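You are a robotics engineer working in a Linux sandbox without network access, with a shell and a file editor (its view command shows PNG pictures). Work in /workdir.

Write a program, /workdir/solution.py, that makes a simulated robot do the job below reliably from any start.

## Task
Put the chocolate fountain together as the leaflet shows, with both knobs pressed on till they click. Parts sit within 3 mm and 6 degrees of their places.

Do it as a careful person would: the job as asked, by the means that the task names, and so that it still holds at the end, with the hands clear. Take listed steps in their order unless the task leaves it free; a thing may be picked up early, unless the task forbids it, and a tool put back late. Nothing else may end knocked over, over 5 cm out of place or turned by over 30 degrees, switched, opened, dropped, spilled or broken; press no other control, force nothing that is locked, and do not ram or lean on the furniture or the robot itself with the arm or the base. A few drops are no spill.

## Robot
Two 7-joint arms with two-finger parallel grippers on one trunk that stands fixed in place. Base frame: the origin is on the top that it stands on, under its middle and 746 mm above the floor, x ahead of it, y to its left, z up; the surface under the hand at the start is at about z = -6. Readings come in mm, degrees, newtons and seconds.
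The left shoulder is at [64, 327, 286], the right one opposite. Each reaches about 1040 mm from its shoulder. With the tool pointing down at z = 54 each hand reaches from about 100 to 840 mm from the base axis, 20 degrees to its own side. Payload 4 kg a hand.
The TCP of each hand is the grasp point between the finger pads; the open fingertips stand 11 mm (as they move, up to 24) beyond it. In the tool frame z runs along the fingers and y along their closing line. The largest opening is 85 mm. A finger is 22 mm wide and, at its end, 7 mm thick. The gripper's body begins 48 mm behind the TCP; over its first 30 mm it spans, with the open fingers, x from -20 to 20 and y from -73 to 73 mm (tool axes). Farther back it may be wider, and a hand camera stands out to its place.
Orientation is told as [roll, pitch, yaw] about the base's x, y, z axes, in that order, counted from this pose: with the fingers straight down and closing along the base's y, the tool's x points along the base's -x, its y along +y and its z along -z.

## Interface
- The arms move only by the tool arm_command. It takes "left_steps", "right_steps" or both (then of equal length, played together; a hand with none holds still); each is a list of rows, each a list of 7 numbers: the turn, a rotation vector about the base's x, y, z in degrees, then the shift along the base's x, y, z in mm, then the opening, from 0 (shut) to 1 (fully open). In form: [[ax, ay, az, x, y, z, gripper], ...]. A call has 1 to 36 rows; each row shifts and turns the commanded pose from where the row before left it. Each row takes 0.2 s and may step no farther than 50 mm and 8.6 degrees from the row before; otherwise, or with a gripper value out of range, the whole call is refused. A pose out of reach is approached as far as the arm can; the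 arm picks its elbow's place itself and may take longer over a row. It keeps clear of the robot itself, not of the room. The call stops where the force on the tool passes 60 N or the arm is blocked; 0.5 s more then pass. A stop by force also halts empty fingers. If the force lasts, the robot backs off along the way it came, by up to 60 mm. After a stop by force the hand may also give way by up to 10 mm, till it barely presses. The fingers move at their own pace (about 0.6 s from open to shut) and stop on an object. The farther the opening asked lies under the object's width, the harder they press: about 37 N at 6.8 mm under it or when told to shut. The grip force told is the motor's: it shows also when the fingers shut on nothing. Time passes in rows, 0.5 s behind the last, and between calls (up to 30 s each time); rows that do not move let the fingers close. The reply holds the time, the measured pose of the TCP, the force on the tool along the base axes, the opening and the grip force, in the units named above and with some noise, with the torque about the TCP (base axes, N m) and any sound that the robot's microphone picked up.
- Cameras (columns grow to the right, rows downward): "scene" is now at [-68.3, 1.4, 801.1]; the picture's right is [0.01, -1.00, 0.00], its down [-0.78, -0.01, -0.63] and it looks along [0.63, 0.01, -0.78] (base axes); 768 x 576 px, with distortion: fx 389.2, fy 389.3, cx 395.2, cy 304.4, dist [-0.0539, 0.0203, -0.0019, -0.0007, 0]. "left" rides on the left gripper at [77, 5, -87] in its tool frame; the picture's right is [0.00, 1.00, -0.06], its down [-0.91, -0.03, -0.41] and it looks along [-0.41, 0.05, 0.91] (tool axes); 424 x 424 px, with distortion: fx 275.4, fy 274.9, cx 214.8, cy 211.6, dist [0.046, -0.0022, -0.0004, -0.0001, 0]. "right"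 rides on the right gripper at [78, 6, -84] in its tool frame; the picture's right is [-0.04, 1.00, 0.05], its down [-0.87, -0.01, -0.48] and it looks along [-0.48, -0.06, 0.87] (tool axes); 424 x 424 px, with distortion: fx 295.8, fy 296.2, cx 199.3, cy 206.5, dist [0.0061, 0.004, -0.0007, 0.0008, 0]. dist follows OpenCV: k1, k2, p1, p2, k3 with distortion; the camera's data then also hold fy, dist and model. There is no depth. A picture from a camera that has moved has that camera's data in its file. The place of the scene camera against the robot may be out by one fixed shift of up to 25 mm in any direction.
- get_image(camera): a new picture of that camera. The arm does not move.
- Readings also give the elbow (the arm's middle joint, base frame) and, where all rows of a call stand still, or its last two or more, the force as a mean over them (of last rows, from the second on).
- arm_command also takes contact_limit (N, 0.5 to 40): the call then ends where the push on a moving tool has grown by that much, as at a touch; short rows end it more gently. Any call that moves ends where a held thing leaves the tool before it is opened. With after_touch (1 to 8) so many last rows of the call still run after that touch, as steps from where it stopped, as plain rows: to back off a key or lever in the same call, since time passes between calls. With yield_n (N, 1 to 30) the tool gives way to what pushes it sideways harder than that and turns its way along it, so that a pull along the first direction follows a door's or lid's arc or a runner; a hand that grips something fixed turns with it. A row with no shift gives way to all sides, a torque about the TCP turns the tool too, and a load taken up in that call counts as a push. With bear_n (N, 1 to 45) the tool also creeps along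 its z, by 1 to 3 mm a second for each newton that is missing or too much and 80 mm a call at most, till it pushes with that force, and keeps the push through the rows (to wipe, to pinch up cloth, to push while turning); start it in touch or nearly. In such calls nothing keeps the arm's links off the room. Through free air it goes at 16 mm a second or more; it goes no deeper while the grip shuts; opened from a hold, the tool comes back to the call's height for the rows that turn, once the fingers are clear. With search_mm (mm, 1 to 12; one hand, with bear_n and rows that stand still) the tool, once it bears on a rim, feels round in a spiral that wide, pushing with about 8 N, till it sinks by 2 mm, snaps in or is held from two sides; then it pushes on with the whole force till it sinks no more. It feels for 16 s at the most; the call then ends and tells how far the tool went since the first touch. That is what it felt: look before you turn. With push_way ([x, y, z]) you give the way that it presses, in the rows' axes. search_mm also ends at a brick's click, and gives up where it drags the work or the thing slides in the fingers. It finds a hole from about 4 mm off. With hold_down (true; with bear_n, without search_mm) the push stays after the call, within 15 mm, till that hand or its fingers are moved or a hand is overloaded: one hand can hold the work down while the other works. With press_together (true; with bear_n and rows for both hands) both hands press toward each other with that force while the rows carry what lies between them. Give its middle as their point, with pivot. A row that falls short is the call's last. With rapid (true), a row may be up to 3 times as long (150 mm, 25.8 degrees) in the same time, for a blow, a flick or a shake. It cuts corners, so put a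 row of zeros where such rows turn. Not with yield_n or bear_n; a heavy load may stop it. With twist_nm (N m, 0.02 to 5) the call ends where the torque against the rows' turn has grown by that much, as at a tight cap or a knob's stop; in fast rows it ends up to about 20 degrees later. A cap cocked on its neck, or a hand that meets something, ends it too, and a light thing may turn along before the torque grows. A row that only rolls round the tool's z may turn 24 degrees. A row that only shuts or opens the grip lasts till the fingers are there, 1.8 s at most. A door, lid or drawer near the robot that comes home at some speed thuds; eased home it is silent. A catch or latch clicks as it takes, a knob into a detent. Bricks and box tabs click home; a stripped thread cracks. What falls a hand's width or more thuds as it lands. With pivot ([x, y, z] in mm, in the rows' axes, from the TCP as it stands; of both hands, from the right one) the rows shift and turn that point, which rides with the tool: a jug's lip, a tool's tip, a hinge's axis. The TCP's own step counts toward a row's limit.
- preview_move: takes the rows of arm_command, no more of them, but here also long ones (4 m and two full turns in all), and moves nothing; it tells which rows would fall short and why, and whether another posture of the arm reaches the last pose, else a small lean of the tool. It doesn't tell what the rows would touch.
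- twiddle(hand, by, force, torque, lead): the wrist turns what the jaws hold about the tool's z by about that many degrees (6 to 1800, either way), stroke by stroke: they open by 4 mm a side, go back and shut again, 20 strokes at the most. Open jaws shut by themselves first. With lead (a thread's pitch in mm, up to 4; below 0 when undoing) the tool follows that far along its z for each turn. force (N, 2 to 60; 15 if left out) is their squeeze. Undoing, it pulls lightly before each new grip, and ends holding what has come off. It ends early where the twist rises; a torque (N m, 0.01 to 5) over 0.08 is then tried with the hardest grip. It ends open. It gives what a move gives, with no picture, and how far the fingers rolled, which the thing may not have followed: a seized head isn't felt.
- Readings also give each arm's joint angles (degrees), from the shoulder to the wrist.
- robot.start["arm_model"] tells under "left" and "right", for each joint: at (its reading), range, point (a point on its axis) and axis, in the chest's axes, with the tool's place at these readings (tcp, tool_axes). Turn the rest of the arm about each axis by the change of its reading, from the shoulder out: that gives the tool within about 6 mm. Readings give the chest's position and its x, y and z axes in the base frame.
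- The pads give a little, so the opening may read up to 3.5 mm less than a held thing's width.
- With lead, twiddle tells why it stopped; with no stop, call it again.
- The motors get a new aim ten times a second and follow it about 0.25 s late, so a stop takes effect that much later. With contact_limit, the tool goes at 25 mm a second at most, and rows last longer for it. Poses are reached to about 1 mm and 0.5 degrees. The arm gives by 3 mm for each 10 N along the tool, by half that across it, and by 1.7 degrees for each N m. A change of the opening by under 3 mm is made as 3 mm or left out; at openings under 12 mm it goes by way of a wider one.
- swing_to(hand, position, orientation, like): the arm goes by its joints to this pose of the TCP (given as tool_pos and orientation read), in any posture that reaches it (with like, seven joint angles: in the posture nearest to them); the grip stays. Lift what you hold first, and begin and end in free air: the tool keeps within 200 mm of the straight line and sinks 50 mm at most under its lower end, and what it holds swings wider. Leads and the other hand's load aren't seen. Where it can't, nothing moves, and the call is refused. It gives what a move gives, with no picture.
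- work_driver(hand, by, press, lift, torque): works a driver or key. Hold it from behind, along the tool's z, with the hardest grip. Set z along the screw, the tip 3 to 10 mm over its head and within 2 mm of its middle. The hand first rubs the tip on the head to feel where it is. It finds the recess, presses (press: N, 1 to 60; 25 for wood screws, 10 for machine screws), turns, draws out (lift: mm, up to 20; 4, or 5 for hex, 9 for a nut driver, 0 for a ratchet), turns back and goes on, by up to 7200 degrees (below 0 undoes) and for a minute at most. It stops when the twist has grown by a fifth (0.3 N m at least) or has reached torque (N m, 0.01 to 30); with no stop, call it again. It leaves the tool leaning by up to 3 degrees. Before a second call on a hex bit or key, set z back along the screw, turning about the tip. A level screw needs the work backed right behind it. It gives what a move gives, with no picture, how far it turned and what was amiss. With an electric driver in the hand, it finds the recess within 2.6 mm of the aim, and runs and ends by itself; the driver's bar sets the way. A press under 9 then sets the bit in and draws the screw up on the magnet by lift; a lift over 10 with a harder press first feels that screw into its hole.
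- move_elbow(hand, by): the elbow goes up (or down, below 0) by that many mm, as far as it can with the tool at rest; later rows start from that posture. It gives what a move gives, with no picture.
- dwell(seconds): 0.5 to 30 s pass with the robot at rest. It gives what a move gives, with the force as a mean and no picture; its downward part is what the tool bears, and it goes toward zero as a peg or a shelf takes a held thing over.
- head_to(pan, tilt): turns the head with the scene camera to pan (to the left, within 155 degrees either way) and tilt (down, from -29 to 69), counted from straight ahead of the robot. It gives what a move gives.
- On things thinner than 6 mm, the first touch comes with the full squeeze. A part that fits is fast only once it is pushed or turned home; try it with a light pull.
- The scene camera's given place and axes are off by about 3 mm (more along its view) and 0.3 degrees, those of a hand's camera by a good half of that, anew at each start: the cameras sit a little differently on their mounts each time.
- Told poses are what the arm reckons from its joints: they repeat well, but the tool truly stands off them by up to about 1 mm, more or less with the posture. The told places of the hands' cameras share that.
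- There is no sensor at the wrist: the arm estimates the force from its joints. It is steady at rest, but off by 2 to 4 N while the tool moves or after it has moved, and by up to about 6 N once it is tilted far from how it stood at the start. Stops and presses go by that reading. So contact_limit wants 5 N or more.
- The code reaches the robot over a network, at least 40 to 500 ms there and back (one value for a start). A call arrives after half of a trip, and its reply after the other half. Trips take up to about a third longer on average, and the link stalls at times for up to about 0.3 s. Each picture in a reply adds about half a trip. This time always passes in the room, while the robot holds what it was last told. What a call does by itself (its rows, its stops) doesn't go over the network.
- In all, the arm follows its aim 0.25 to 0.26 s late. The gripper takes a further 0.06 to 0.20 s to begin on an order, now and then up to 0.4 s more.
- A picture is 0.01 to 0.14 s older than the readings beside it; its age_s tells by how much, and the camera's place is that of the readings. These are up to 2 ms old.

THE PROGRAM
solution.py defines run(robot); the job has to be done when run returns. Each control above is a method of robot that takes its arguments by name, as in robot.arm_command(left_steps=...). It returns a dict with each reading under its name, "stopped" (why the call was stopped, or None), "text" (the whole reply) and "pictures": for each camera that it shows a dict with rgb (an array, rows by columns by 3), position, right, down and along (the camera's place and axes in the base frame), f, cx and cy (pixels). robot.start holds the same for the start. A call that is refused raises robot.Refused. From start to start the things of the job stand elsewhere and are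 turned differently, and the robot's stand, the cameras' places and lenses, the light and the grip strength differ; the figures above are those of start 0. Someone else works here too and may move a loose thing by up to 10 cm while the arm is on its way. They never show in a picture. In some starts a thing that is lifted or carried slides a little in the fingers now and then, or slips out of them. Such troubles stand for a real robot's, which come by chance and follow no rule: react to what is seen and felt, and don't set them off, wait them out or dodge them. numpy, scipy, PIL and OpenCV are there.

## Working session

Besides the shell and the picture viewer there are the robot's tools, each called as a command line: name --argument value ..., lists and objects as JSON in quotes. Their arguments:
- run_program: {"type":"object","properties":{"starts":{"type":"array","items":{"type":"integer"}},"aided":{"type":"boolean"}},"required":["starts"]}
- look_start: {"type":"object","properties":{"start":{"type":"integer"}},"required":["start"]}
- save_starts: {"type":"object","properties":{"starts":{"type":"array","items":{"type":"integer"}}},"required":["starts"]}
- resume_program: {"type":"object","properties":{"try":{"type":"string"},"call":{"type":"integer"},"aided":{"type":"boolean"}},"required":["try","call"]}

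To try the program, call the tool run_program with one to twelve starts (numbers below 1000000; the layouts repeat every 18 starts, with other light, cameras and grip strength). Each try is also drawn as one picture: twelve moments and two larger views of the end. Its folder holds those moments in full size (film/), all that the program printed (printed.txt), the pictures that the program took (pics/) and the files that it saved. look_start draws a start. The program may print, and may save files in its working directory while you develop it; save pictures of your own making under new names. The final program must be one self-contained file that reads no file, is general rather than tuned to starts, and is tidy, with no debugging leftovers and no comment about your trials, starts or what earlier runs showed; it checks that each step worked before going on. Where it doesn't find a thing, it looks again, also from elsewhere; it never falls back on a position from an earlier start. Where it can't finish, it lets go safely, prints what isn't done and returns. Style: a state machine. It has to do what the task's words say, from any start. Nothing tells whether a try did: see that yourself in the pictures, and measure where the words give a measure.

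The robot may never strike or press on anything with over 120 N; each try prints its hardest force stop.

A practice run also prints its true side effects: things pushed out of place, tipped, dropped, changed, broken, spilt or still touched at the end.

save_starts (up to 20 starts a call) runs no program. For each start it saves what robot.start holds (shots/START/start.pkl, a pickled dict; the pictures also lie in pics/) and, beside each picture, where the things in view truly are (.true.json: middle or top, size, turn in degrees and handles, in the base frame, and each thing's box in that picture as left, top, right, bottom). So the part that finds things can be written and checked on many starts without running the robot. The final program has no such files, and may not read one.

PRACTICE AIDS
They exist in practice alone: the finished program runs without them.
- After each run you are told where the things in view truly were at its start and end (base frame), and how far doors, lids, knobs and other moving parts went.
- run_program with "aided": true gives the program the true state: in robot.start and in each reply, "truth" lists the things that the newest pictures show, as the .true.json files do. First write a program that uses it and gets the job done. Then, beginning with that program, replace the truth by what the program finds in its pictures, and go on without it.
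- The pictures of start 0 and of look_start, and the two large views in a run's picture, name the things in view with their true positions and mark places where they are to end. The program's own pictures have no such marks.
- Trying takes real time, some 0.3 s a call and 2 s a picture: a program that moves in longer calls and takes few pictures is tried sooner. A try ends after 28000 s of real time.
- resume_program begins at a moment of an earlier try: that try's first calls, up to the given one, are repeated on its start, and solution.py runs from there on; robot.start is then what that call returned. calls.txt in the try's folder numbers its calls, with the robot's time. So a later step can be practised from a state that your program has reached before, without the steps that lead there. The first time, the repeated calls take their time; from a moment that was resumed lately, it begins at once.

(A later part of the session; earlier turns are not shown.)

View /workdir/pics/end.png

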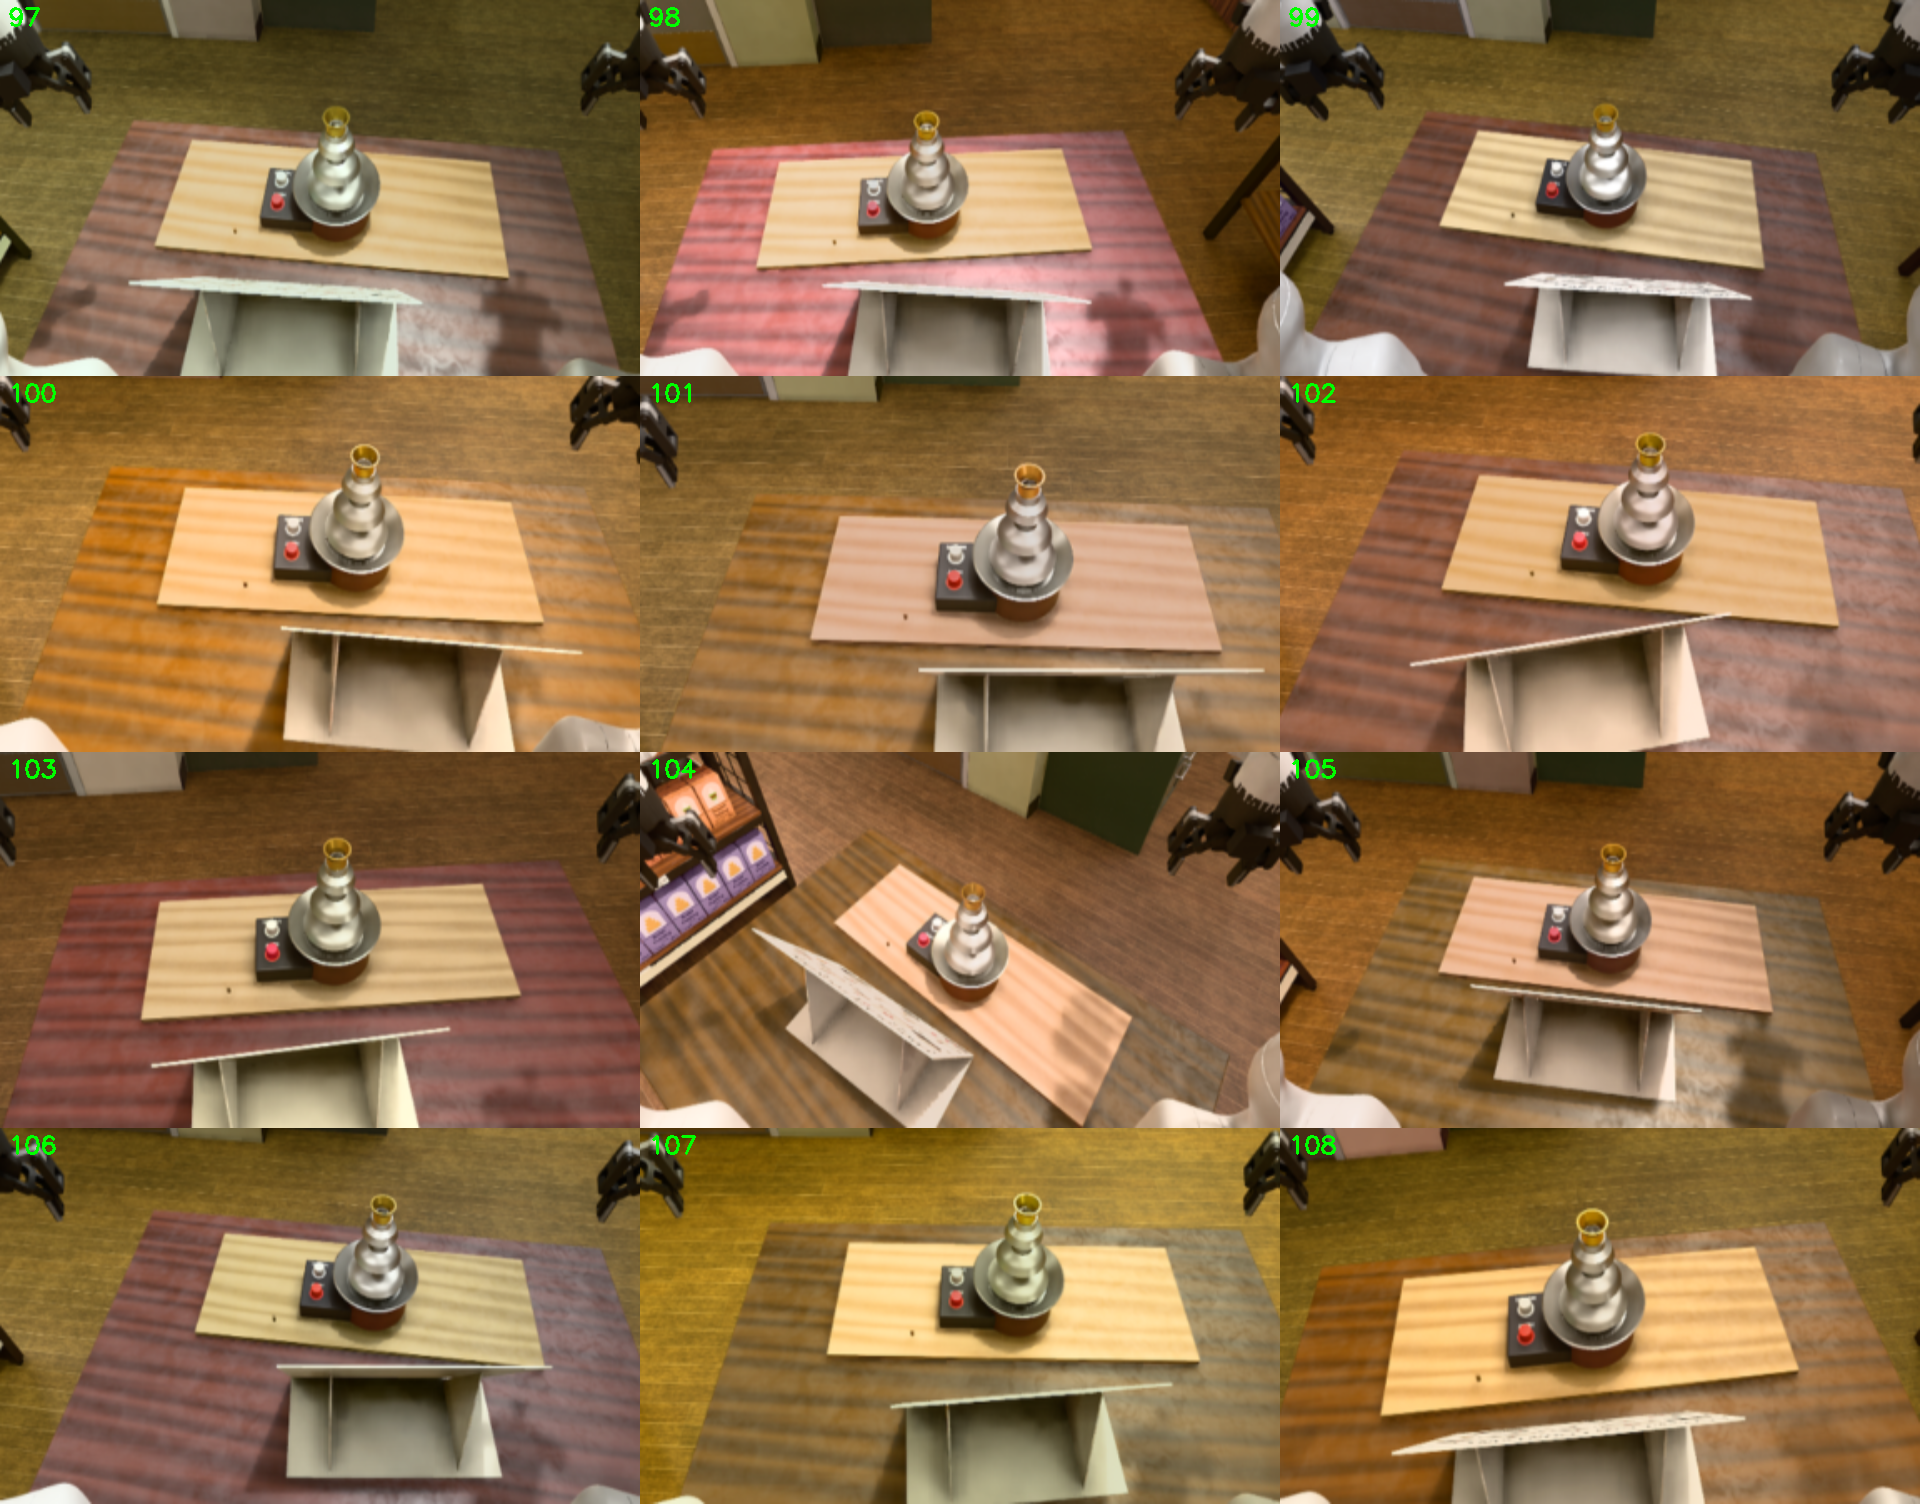

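View /workdir/pics/a.png

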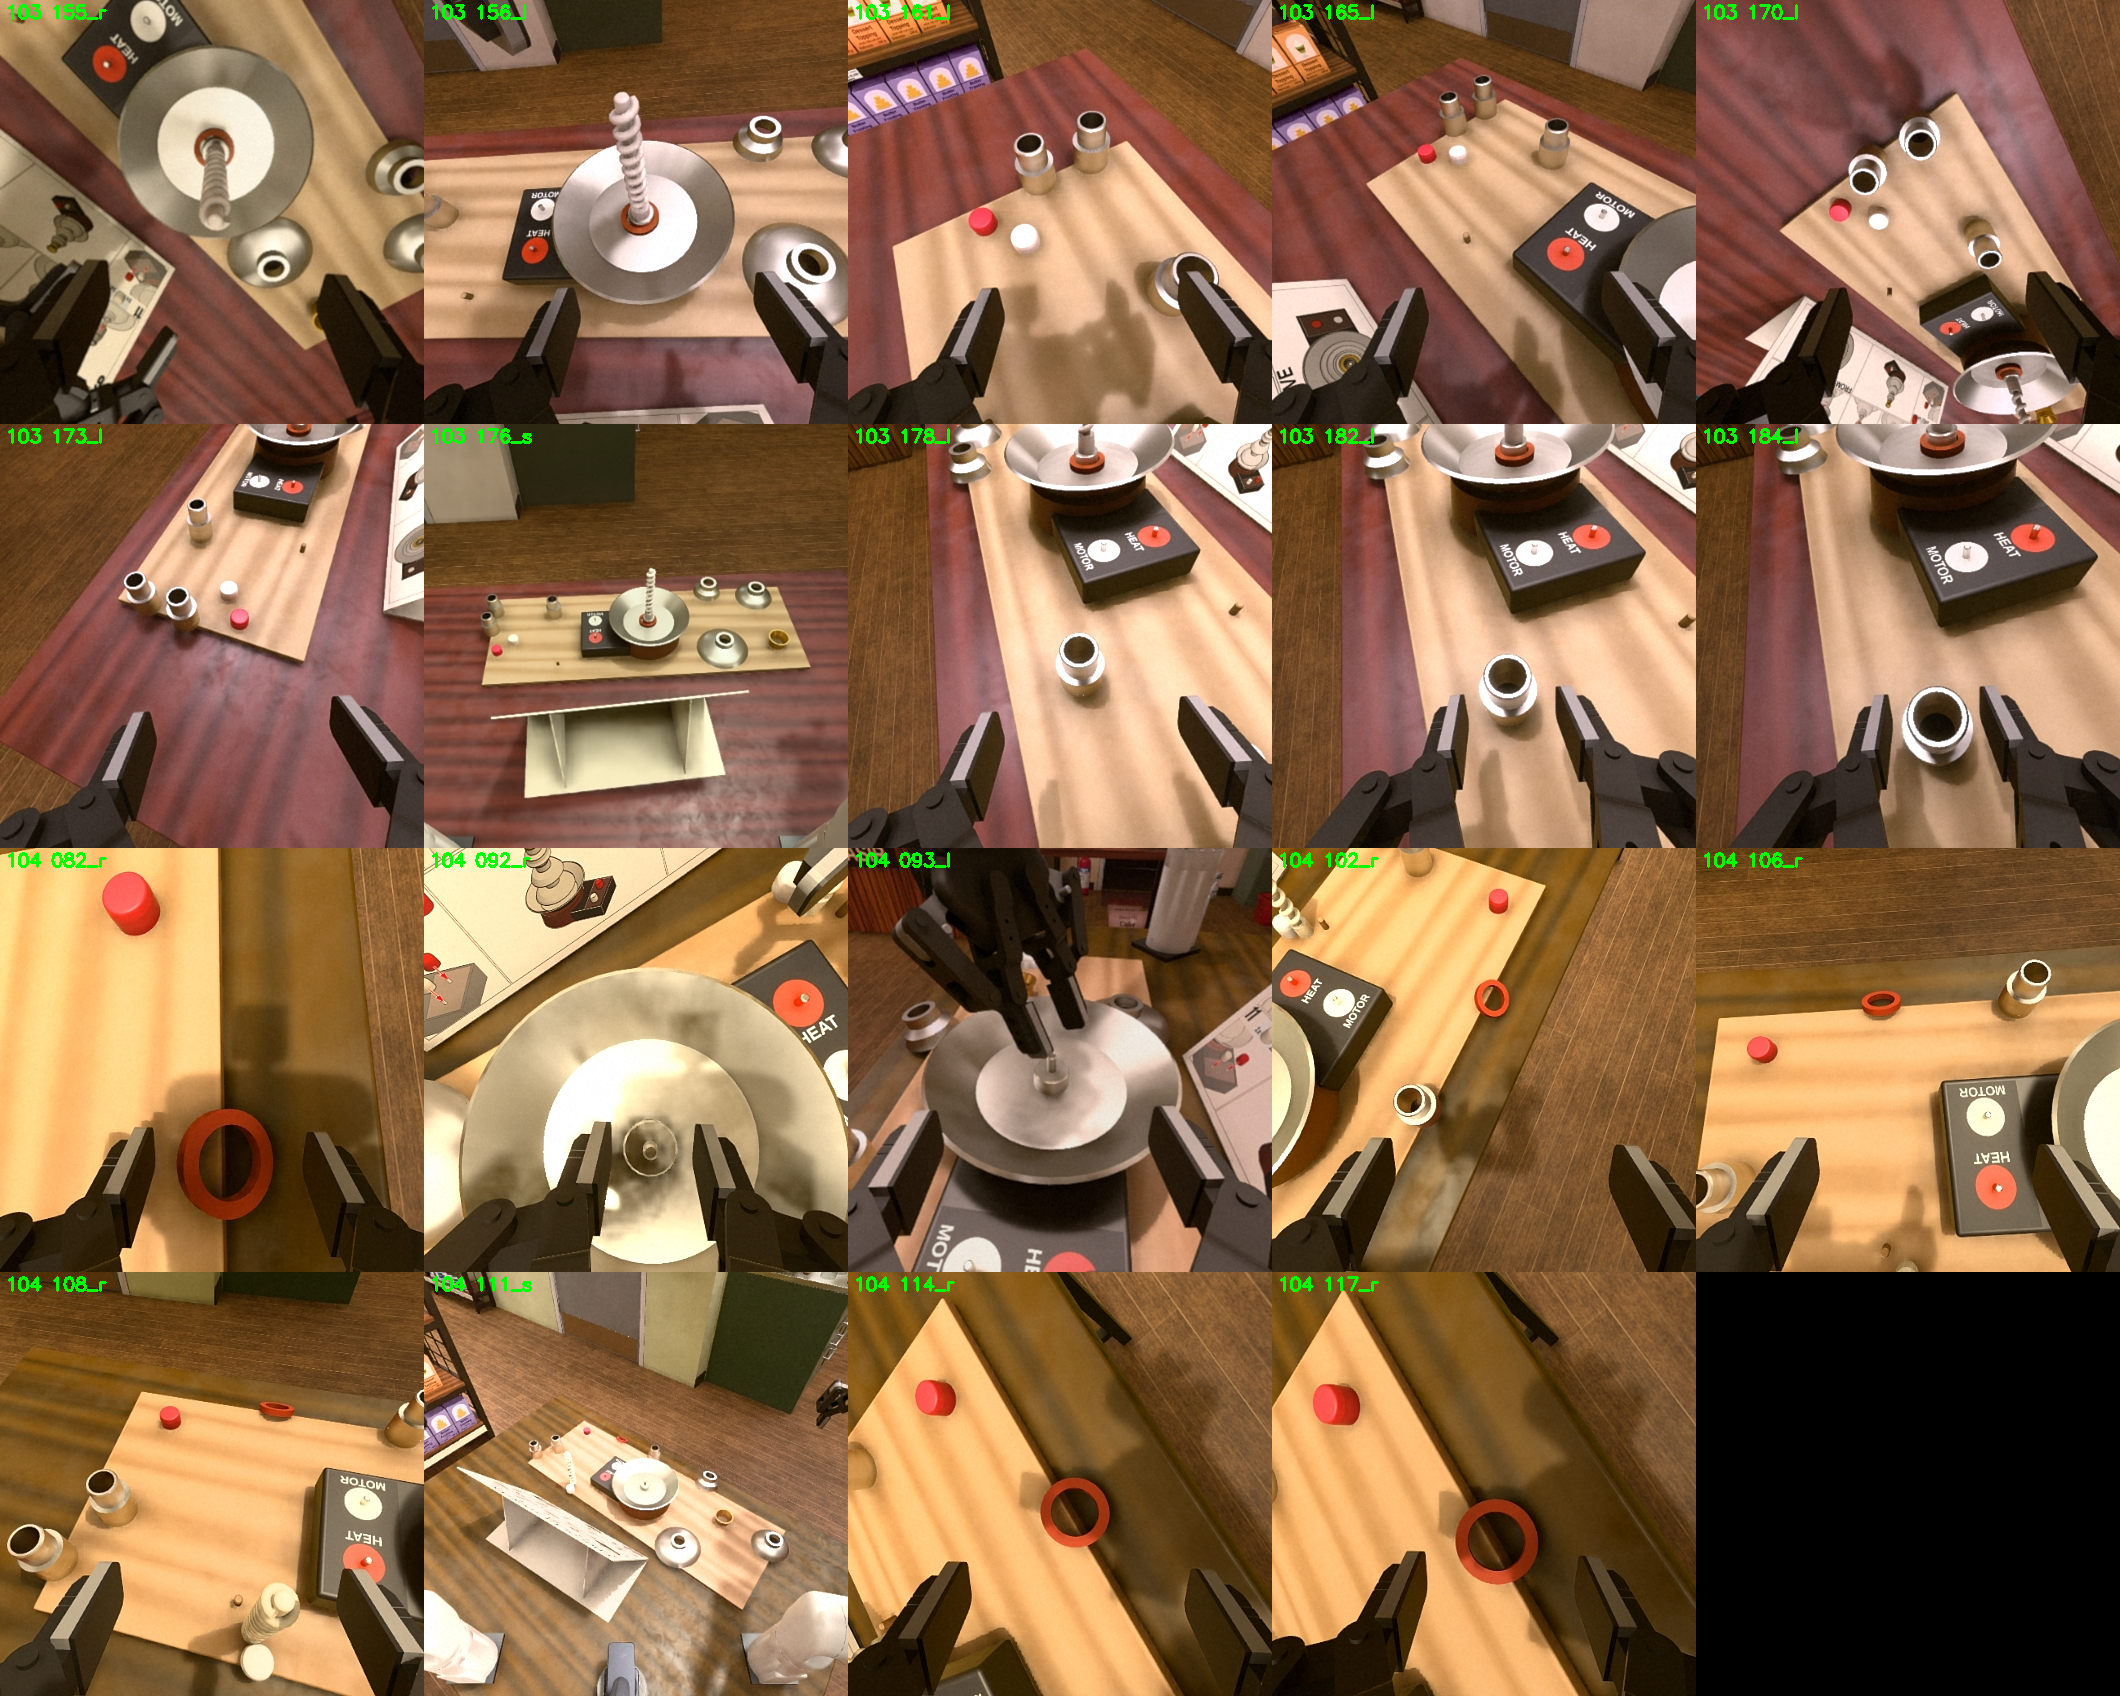

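run_program --starts '[109,110,111,112,113,114]' --aided false

```text
start 109: the program ran to its end; ended at 968 s after 463 calls; force stops 0; side effects: none; picture: runs/022_start109/film.png
truly, at the start (base frame, mm): seal ring middle [600.0, 251.0, 8.0]; auger middle [479.0, 111.0, 82.0], turned 85.0 degrees; tower tube middle [711.0, 34.0, 35.0], turned 64.0 degrees; large fountain tier middle [485.0, -364.0, 23.0], turned -148.0 degrees; tower tube middle [761.0, -106.0, 11.0], turned -90.0 degrees; medium fountain tier middle [663.0, -444.0, 23.0], turned -46.0 degrees; tower tube middle [390.0, 169.0, 11.0], turned -98.0 degrees; small fountain tier middle [701.0, -237.0, 23.0], turned -119.0 degrees; fountain crown middle [488.0, -485.0, 18.0], turned -8.0 degrees; heat knob middle [711.0, 200.0, 14.0], turned -20.0 degrees; motor knob middle [696.0, 256.0, 14.0], turned 87.0 degrees; chocolate fountain leaflet middle [267.0, -161.0, 120.0], turned 89.0 degrees; chocolate fountain base middle [546.0, -107.0, 50.0], turned 87.0 degrees; fountain work board middle [564.0, -135.0, 6.0], turned 87.0 degrees
truly, at the end (base frame, mm): large fountain tier middle [545.0, -143.0, 104.0], turned -158.0 degrees; tower tube middle [545.0, -143.0, 205.0], turned -95.0 degrees; medium fountain tier middle [545.0, -143.0, 157.0], turned -16.0 degrees; small fountain tier middle [545.0, -143.0, 209.0], turned -109.0 degrees; fountain crown middle [545.0, -143.0, 241.0], turned 32.0 degrees; heat knob middle [522.0, -6.0, 53.0], turned -40.0 degrees; motor knob middle [581.0, -9.0, 53.0], turned 58.0 degrees; chocolate fountain leaflet middle [267.0, -161.0, 120.0], turned 89.0 degrees
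The fountain is put together, and both knobs have clicked.

start 110: the program ran to its end; ended at 1029 s after 491 calls; force stops 0; side effects: none; picture: runs/022_start110/film.png
truly, at the start (base frame, mm): seal ring middle [683.0, 378.0, 9.0]; auger middle [431.0, 199.0, 84.0], turned -170.0 degrees; tower tube middle [690.0, 97.0, 36.0], turned -100.0 degrees; large fountain tier middle [473.0, -247.0, 25.0], turned -52.0 degrees; tower tube middle [428.0, 345.0, 36.0], turned 89.0 degrees; medium fountain tier middle [650.0, -342.0, 25.0], turned -122.0 degrees; tower tube middle [596.0, 250.0, 36.0], turned -177.0 degrees; small fountain tier middle [721.0, -205.0, 20.0], turned -153.0 degrees; fountain crown middle [432.0, -407.0, 19.0], turned 99.0 degrees; heat knob middle [491.0, 316.0, 15.0], turned -28.0 degrees; motor knob middle [612.0, 395.0, 15.0], turned -133.0 degrees; chocolate fountain leaflet middle [257.0, -18.0, 125.0], turned 86.0 degrees; chocolate fountain base middle [529.0, 12.0, 51.0], turned 90.0 degrees; fountain work board middle [549.0, -15.0, 7.0], turned 90.0 degrees
truly, at the end (base frame, mm): large fountain tier middle [529.0, -25.0, 107.0], turned -52.0 degrees; tower tube middle [529.0, -25.0, 210.0], turned -45.0 degrees; medium fountain tier middle [530.0, -25.0, 161.0], turned -82.0 degrees; small fountain tier middle [530.0, -24.0, 214.0], turned -139.0 degrees; fountain crown middle [530.0, -25.0, 247.0], turned 149.0 degrees; heat knob middle [499.0, 114.0, 55.0], turned -48.0 degrees; motor knob middle [558.0, 114.0, 55.0], turned -163.0 degrees
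The fountain is put together, and both knobs have clicked.

start 111: the program ran to its end; ended at 996 s after 475 calls; force stops 0; side effects: none; picture: runs/022_start111/film.png
truly, at the start (base frame, mm): seal ring middle [494.0, 375.0, 12.0]; auger middle [426.0, 208.0, 84.0], turned 150.0 degrees; tower tube middle [737.0, 339.0, 14.0], turned 78.0 degrees; large fountain tier middle [555.0, -208.0, 26.0], turned -7.0 degrees; tower tube middle [656.0, 109.0, 38.0], turned 95.0 degrees; medium fountain tier middle [568.0, -373.0, 26.0], turned 154.0 degrees; tower tube middle [413.0, 283.0, 38.0], turned 164.0 degrees; small fountain tier middle [665.0, -13.0, 26.0], turned 3.0 degrees; fountain crown middle [385.0, -383.0, 21.0], turned -104.0 degrees; heat knob middle [560.0, 182.0, 17.0], turned -175.0 degrees; motor knob middle [560.0, 382.0, 17.0], turned 31.0 degrees; chocolate fountain leaflet middle [237.0, 29.0, 132.0], turned 95.0 degrees; chocolate fountain base middle [511.0, 19.0, 52.0], turned 88.0 degrees; fountain work board middle [529.0, -8.0, 9.0], turned 88.0 degrees
truly, at the end (base frame, mm): tower tube middle [510.0, -16.0, 205.0], turned -95.0 degrees; large fountain tier middle [510.0, -16.0, 106.0], turned -7.0 degrees; medium fountain tier middle [510.0, -16.0, 157.0], turned 173.0 degrees; small fountain tier middle [510.0, -16.0, 209.0], turned 13.0 degrees; fountain crown middle [510.0, -16.0, 240.0], turned -83.0 degrees; heat knob middle [485.0, 118.0, 55.0], turned 175.0 degrees; motor knob middle [542.0, 116.0, 55.0], turned 1.0 degrees
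The fountain is put together, and both knobs have clicked.

start 112: the program ran to its end; ended at 1025 s after 514 calls; force stops 0; side effects: none; picture: runs/022_start112/film.png
truly, at the start (base frame, mm): seal ring middle [553.0, 387.0, 12.0]; auger middle [523.0, 196.0, 88.0], turned -26.0 degrees; tower tube middle [636.0, 201.0, 40.0], turned 5.0 degrees; large fountain tier middle [528.0, -230.0, 28.0], turned 54.0 degrees; tower tube middle [514.0, 279.0, 40.0], turned 22.0 degrees; medium fountain tier middle [728.0, -197.0, 28.0], turned -106.0 degrees; tower tube middle [746.0, 128.0, 40.0], turned -40.0 degrees; small fountain tier middle [753.0, -49.0, 28.0], turned 63.0 degrees; fountain crown middle [476.0, -352.0, 22.0], turned 45.0 degrees; heat knob middle [740.0, 298.0, 18.0], turned -148.0 degrees; motor knob middle [606.0, 307.0, 18.0], turned 167.0 degrees; chocolate fountain leaflet middle [317.0, -2.0, 121.0], turned 95.0 degrees; chocolate fountain base middle [591.0, 13.0, 55.0], turned 89.0 degrees; fountain work board middle [611.0, -15.0, 10.0], turned 89.0 degrees
truly, at the end (base frame, mm): large fountain tier middle [590.0, -23.0, 110.0], turned 53.0 degrees; tower tube middle [591.0, -24.0, 214.0], turned -78.0 degrees; medium fountain tier middle [591.0, -24.0, 164.0], turned -96.0 degrees; small fountain tier middle [591.0, -24.0, 218.0], turned 73.0 degrees; fountain crown middle [591.0, -24.0, 250.0], turned 154.0 degrees; heat knob middle [564.0, 116.0, 58.0], turned -168.0 degrees; motor knob middle [623.0, 115.0, 58.0], turned 147.0 degrees
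The fountain is put together, and both knobs have clicked.

start 113: the program ran to its end; ended at 2318 s after 860 calls; force stops 0; side effects: fountain crown on the floor; picture: runs/022_start113/film.png
truly, at the start (base frame, mm): seal ring middle [654.0, 307.0, 7.0]; auger middle [469.0, 243.0, 77.0], turned 115.0 degrees; tower tube middle [748.0, 423.0, 20.0], turned 144.0 degrees; large fountain tier middle [496.0, -326.0, 22.0], turned -44.0 degrees; tower tube middle [387.0, 309.0, 9.0], turned 96.0 degrees; medium fountain tier middle [655.0, -347.0, 22.0], turned 164.0 degrees; tower tube middle [599.0, 340.0, 33.0], turned -162.0 degrees; small fountain tier middle [718.0, -65.0, 22.0], turned 129.0 degrees; fountain crown middle [744.0, -191.0, 10.0], turned 150.0 degrees; heat knob middle [605.0, 278.0, 12.0], turned 175.0 degrees; motor knob middle [640.0, 439.0, -1.0], turned -142.0 degrees; chocolate fountain leaflet middle [315.0, 3.0, 128.0], turned 87.0 degrees; chocolate fountain base middle [569.0, 59.0, 47.0], turned 90.0 degrees; fountain work board middle [587.0, 33.0, 5.0], turned 90.0 degrees
truly, at the end (base frame, mm): large fountain tier middle [569.0, 24.0, 99.0], turned 13.0 degrees; tower tube middle [569.0, 24.0, 195.0], turned -115.0 degrees; medium fountain tier middle [569.0, 24.0, 149.0], turned -146.0 degrees; small fountain tier middle [569.0, 24.0, 199.0], turned 138.0 degrees; heat knob middle [605.0, 278.0, 12.0], turned 175.0 degrees; motor knob middle [640.0, 439.0, -1.0], turned -142.0 degrees
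Not done: crown, heat knob, motor knob (the crown is nowhere to be seen, or cannot be taken).

start 114: the program ran to its end; ended at 934 s after 460 calls; force stops 0; side effects: none; picture: runs/022_start114/film.png
truly, at the start (base frame, mm): seal ring middle [692.0, 170.0, 13.0]; auger middle [449.0, 192.0, 84.0], turned -100.0 degrees; tower tube middle [423.0, 256.0, 39.0], turned -82.0 degrees; large fountain tier middle [498.0, -223.0, 28.0], turned -62.0 degrees; tower tube middle [692.0, 58.0, 39.0], turned 156.0 degrees; medium fountain tier middle [673.0, -333.0, 28.0], turned 164.0 degrees; tower tube middle [472.0, 333.0, 39.0], turned -66.0 degrees; small fountain tier middle [697.0, -226.0, 28.0], turned 148.0 degrees; fountain crown middle [503.0, -364.0, 23.0], turned 8.0 degrees; heat knob middle [545.0, 251.0, 18.0], turned 144.0 degrees; motor knob middle [417.0, 361.0, 18.0], turned 87.0 degrees; chocolate fountain base middle [541.0, 15.0, 53.0], turned 91.0 degrees; chocolate fountain leaflet middle [244.0, 39.0, 134.0], turned 84.0 degrees; fountain work board middle [560.0, -10.0, 11.0], turned 91.0 degrees
truly, at the end (base frame, mm): tower tube middle [540.0, -19.0, 202.0], turned -110.0 degrees; large fountain tier middle [540.0, -18.0, 105.0], turned -71.0 degrees; medium fountain tier middle [541.0, -19.0, 155.0], turned -174.0 degrees; small fountain tier middle [541.0, -19.0, 205.0], turned 169.0 degrees; fountain crown middle [540.0, -18.0, 236.0], turned 49.0 degrees; heat knob middle [507.0, 110.0, 56.0], turned 124.0 degrees; motor knob middle [563.0, 112.0, 56.0], turned 57.0 degrees
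The fountain is put together, and both knobs have clicked.
```

```bash
cd /workdir; ls runs | tail -20; ls runs/022_start113 runs/022_start113/film; cat runs/022_start113/printed.txt; ls runs/022_start113/pics | grep scene; cmp solution.py runs/021_start97/solution.py && echo same
```

```text
019_start96
020_start95
021_start100
021_start101
021_start102
021_start103
021_start104
021_start105
021_start106
021_start107
021_start108
021_start97
021_start98
021_start99
022_start109
022_start110
022_start111
022_start112
022_start113
022_start114
runs/022_start113:
calls.txt
film
film.png
pics
printed.txt
solution.py

runs/022_start113/film:
00_0s.png
01_51s.png
02_110s.png
03_275s.png
04_429s.png
05_645s.png
06_867s.png
07_1071s.png
08_1322s.png
09_1770s.png
10_2094s.png
11_2318s.png
Not done: crown, heat knob, motor knob (the crown is nowhere to be seen, or cannot be taken).
000_scene.json
000_scene.png
008_scene.json
008_scene.png
149_scene.json
149_scene.png
280_scene.json
280_scene.png
341_scene.json
341_scene.png
651_scene.json
651_scene.png
727_scene.json
727_scene.png
796_scene.json
796_scene.png
862_scene.json
862_scene.png
921_scene.json
921_scene.png
same
```

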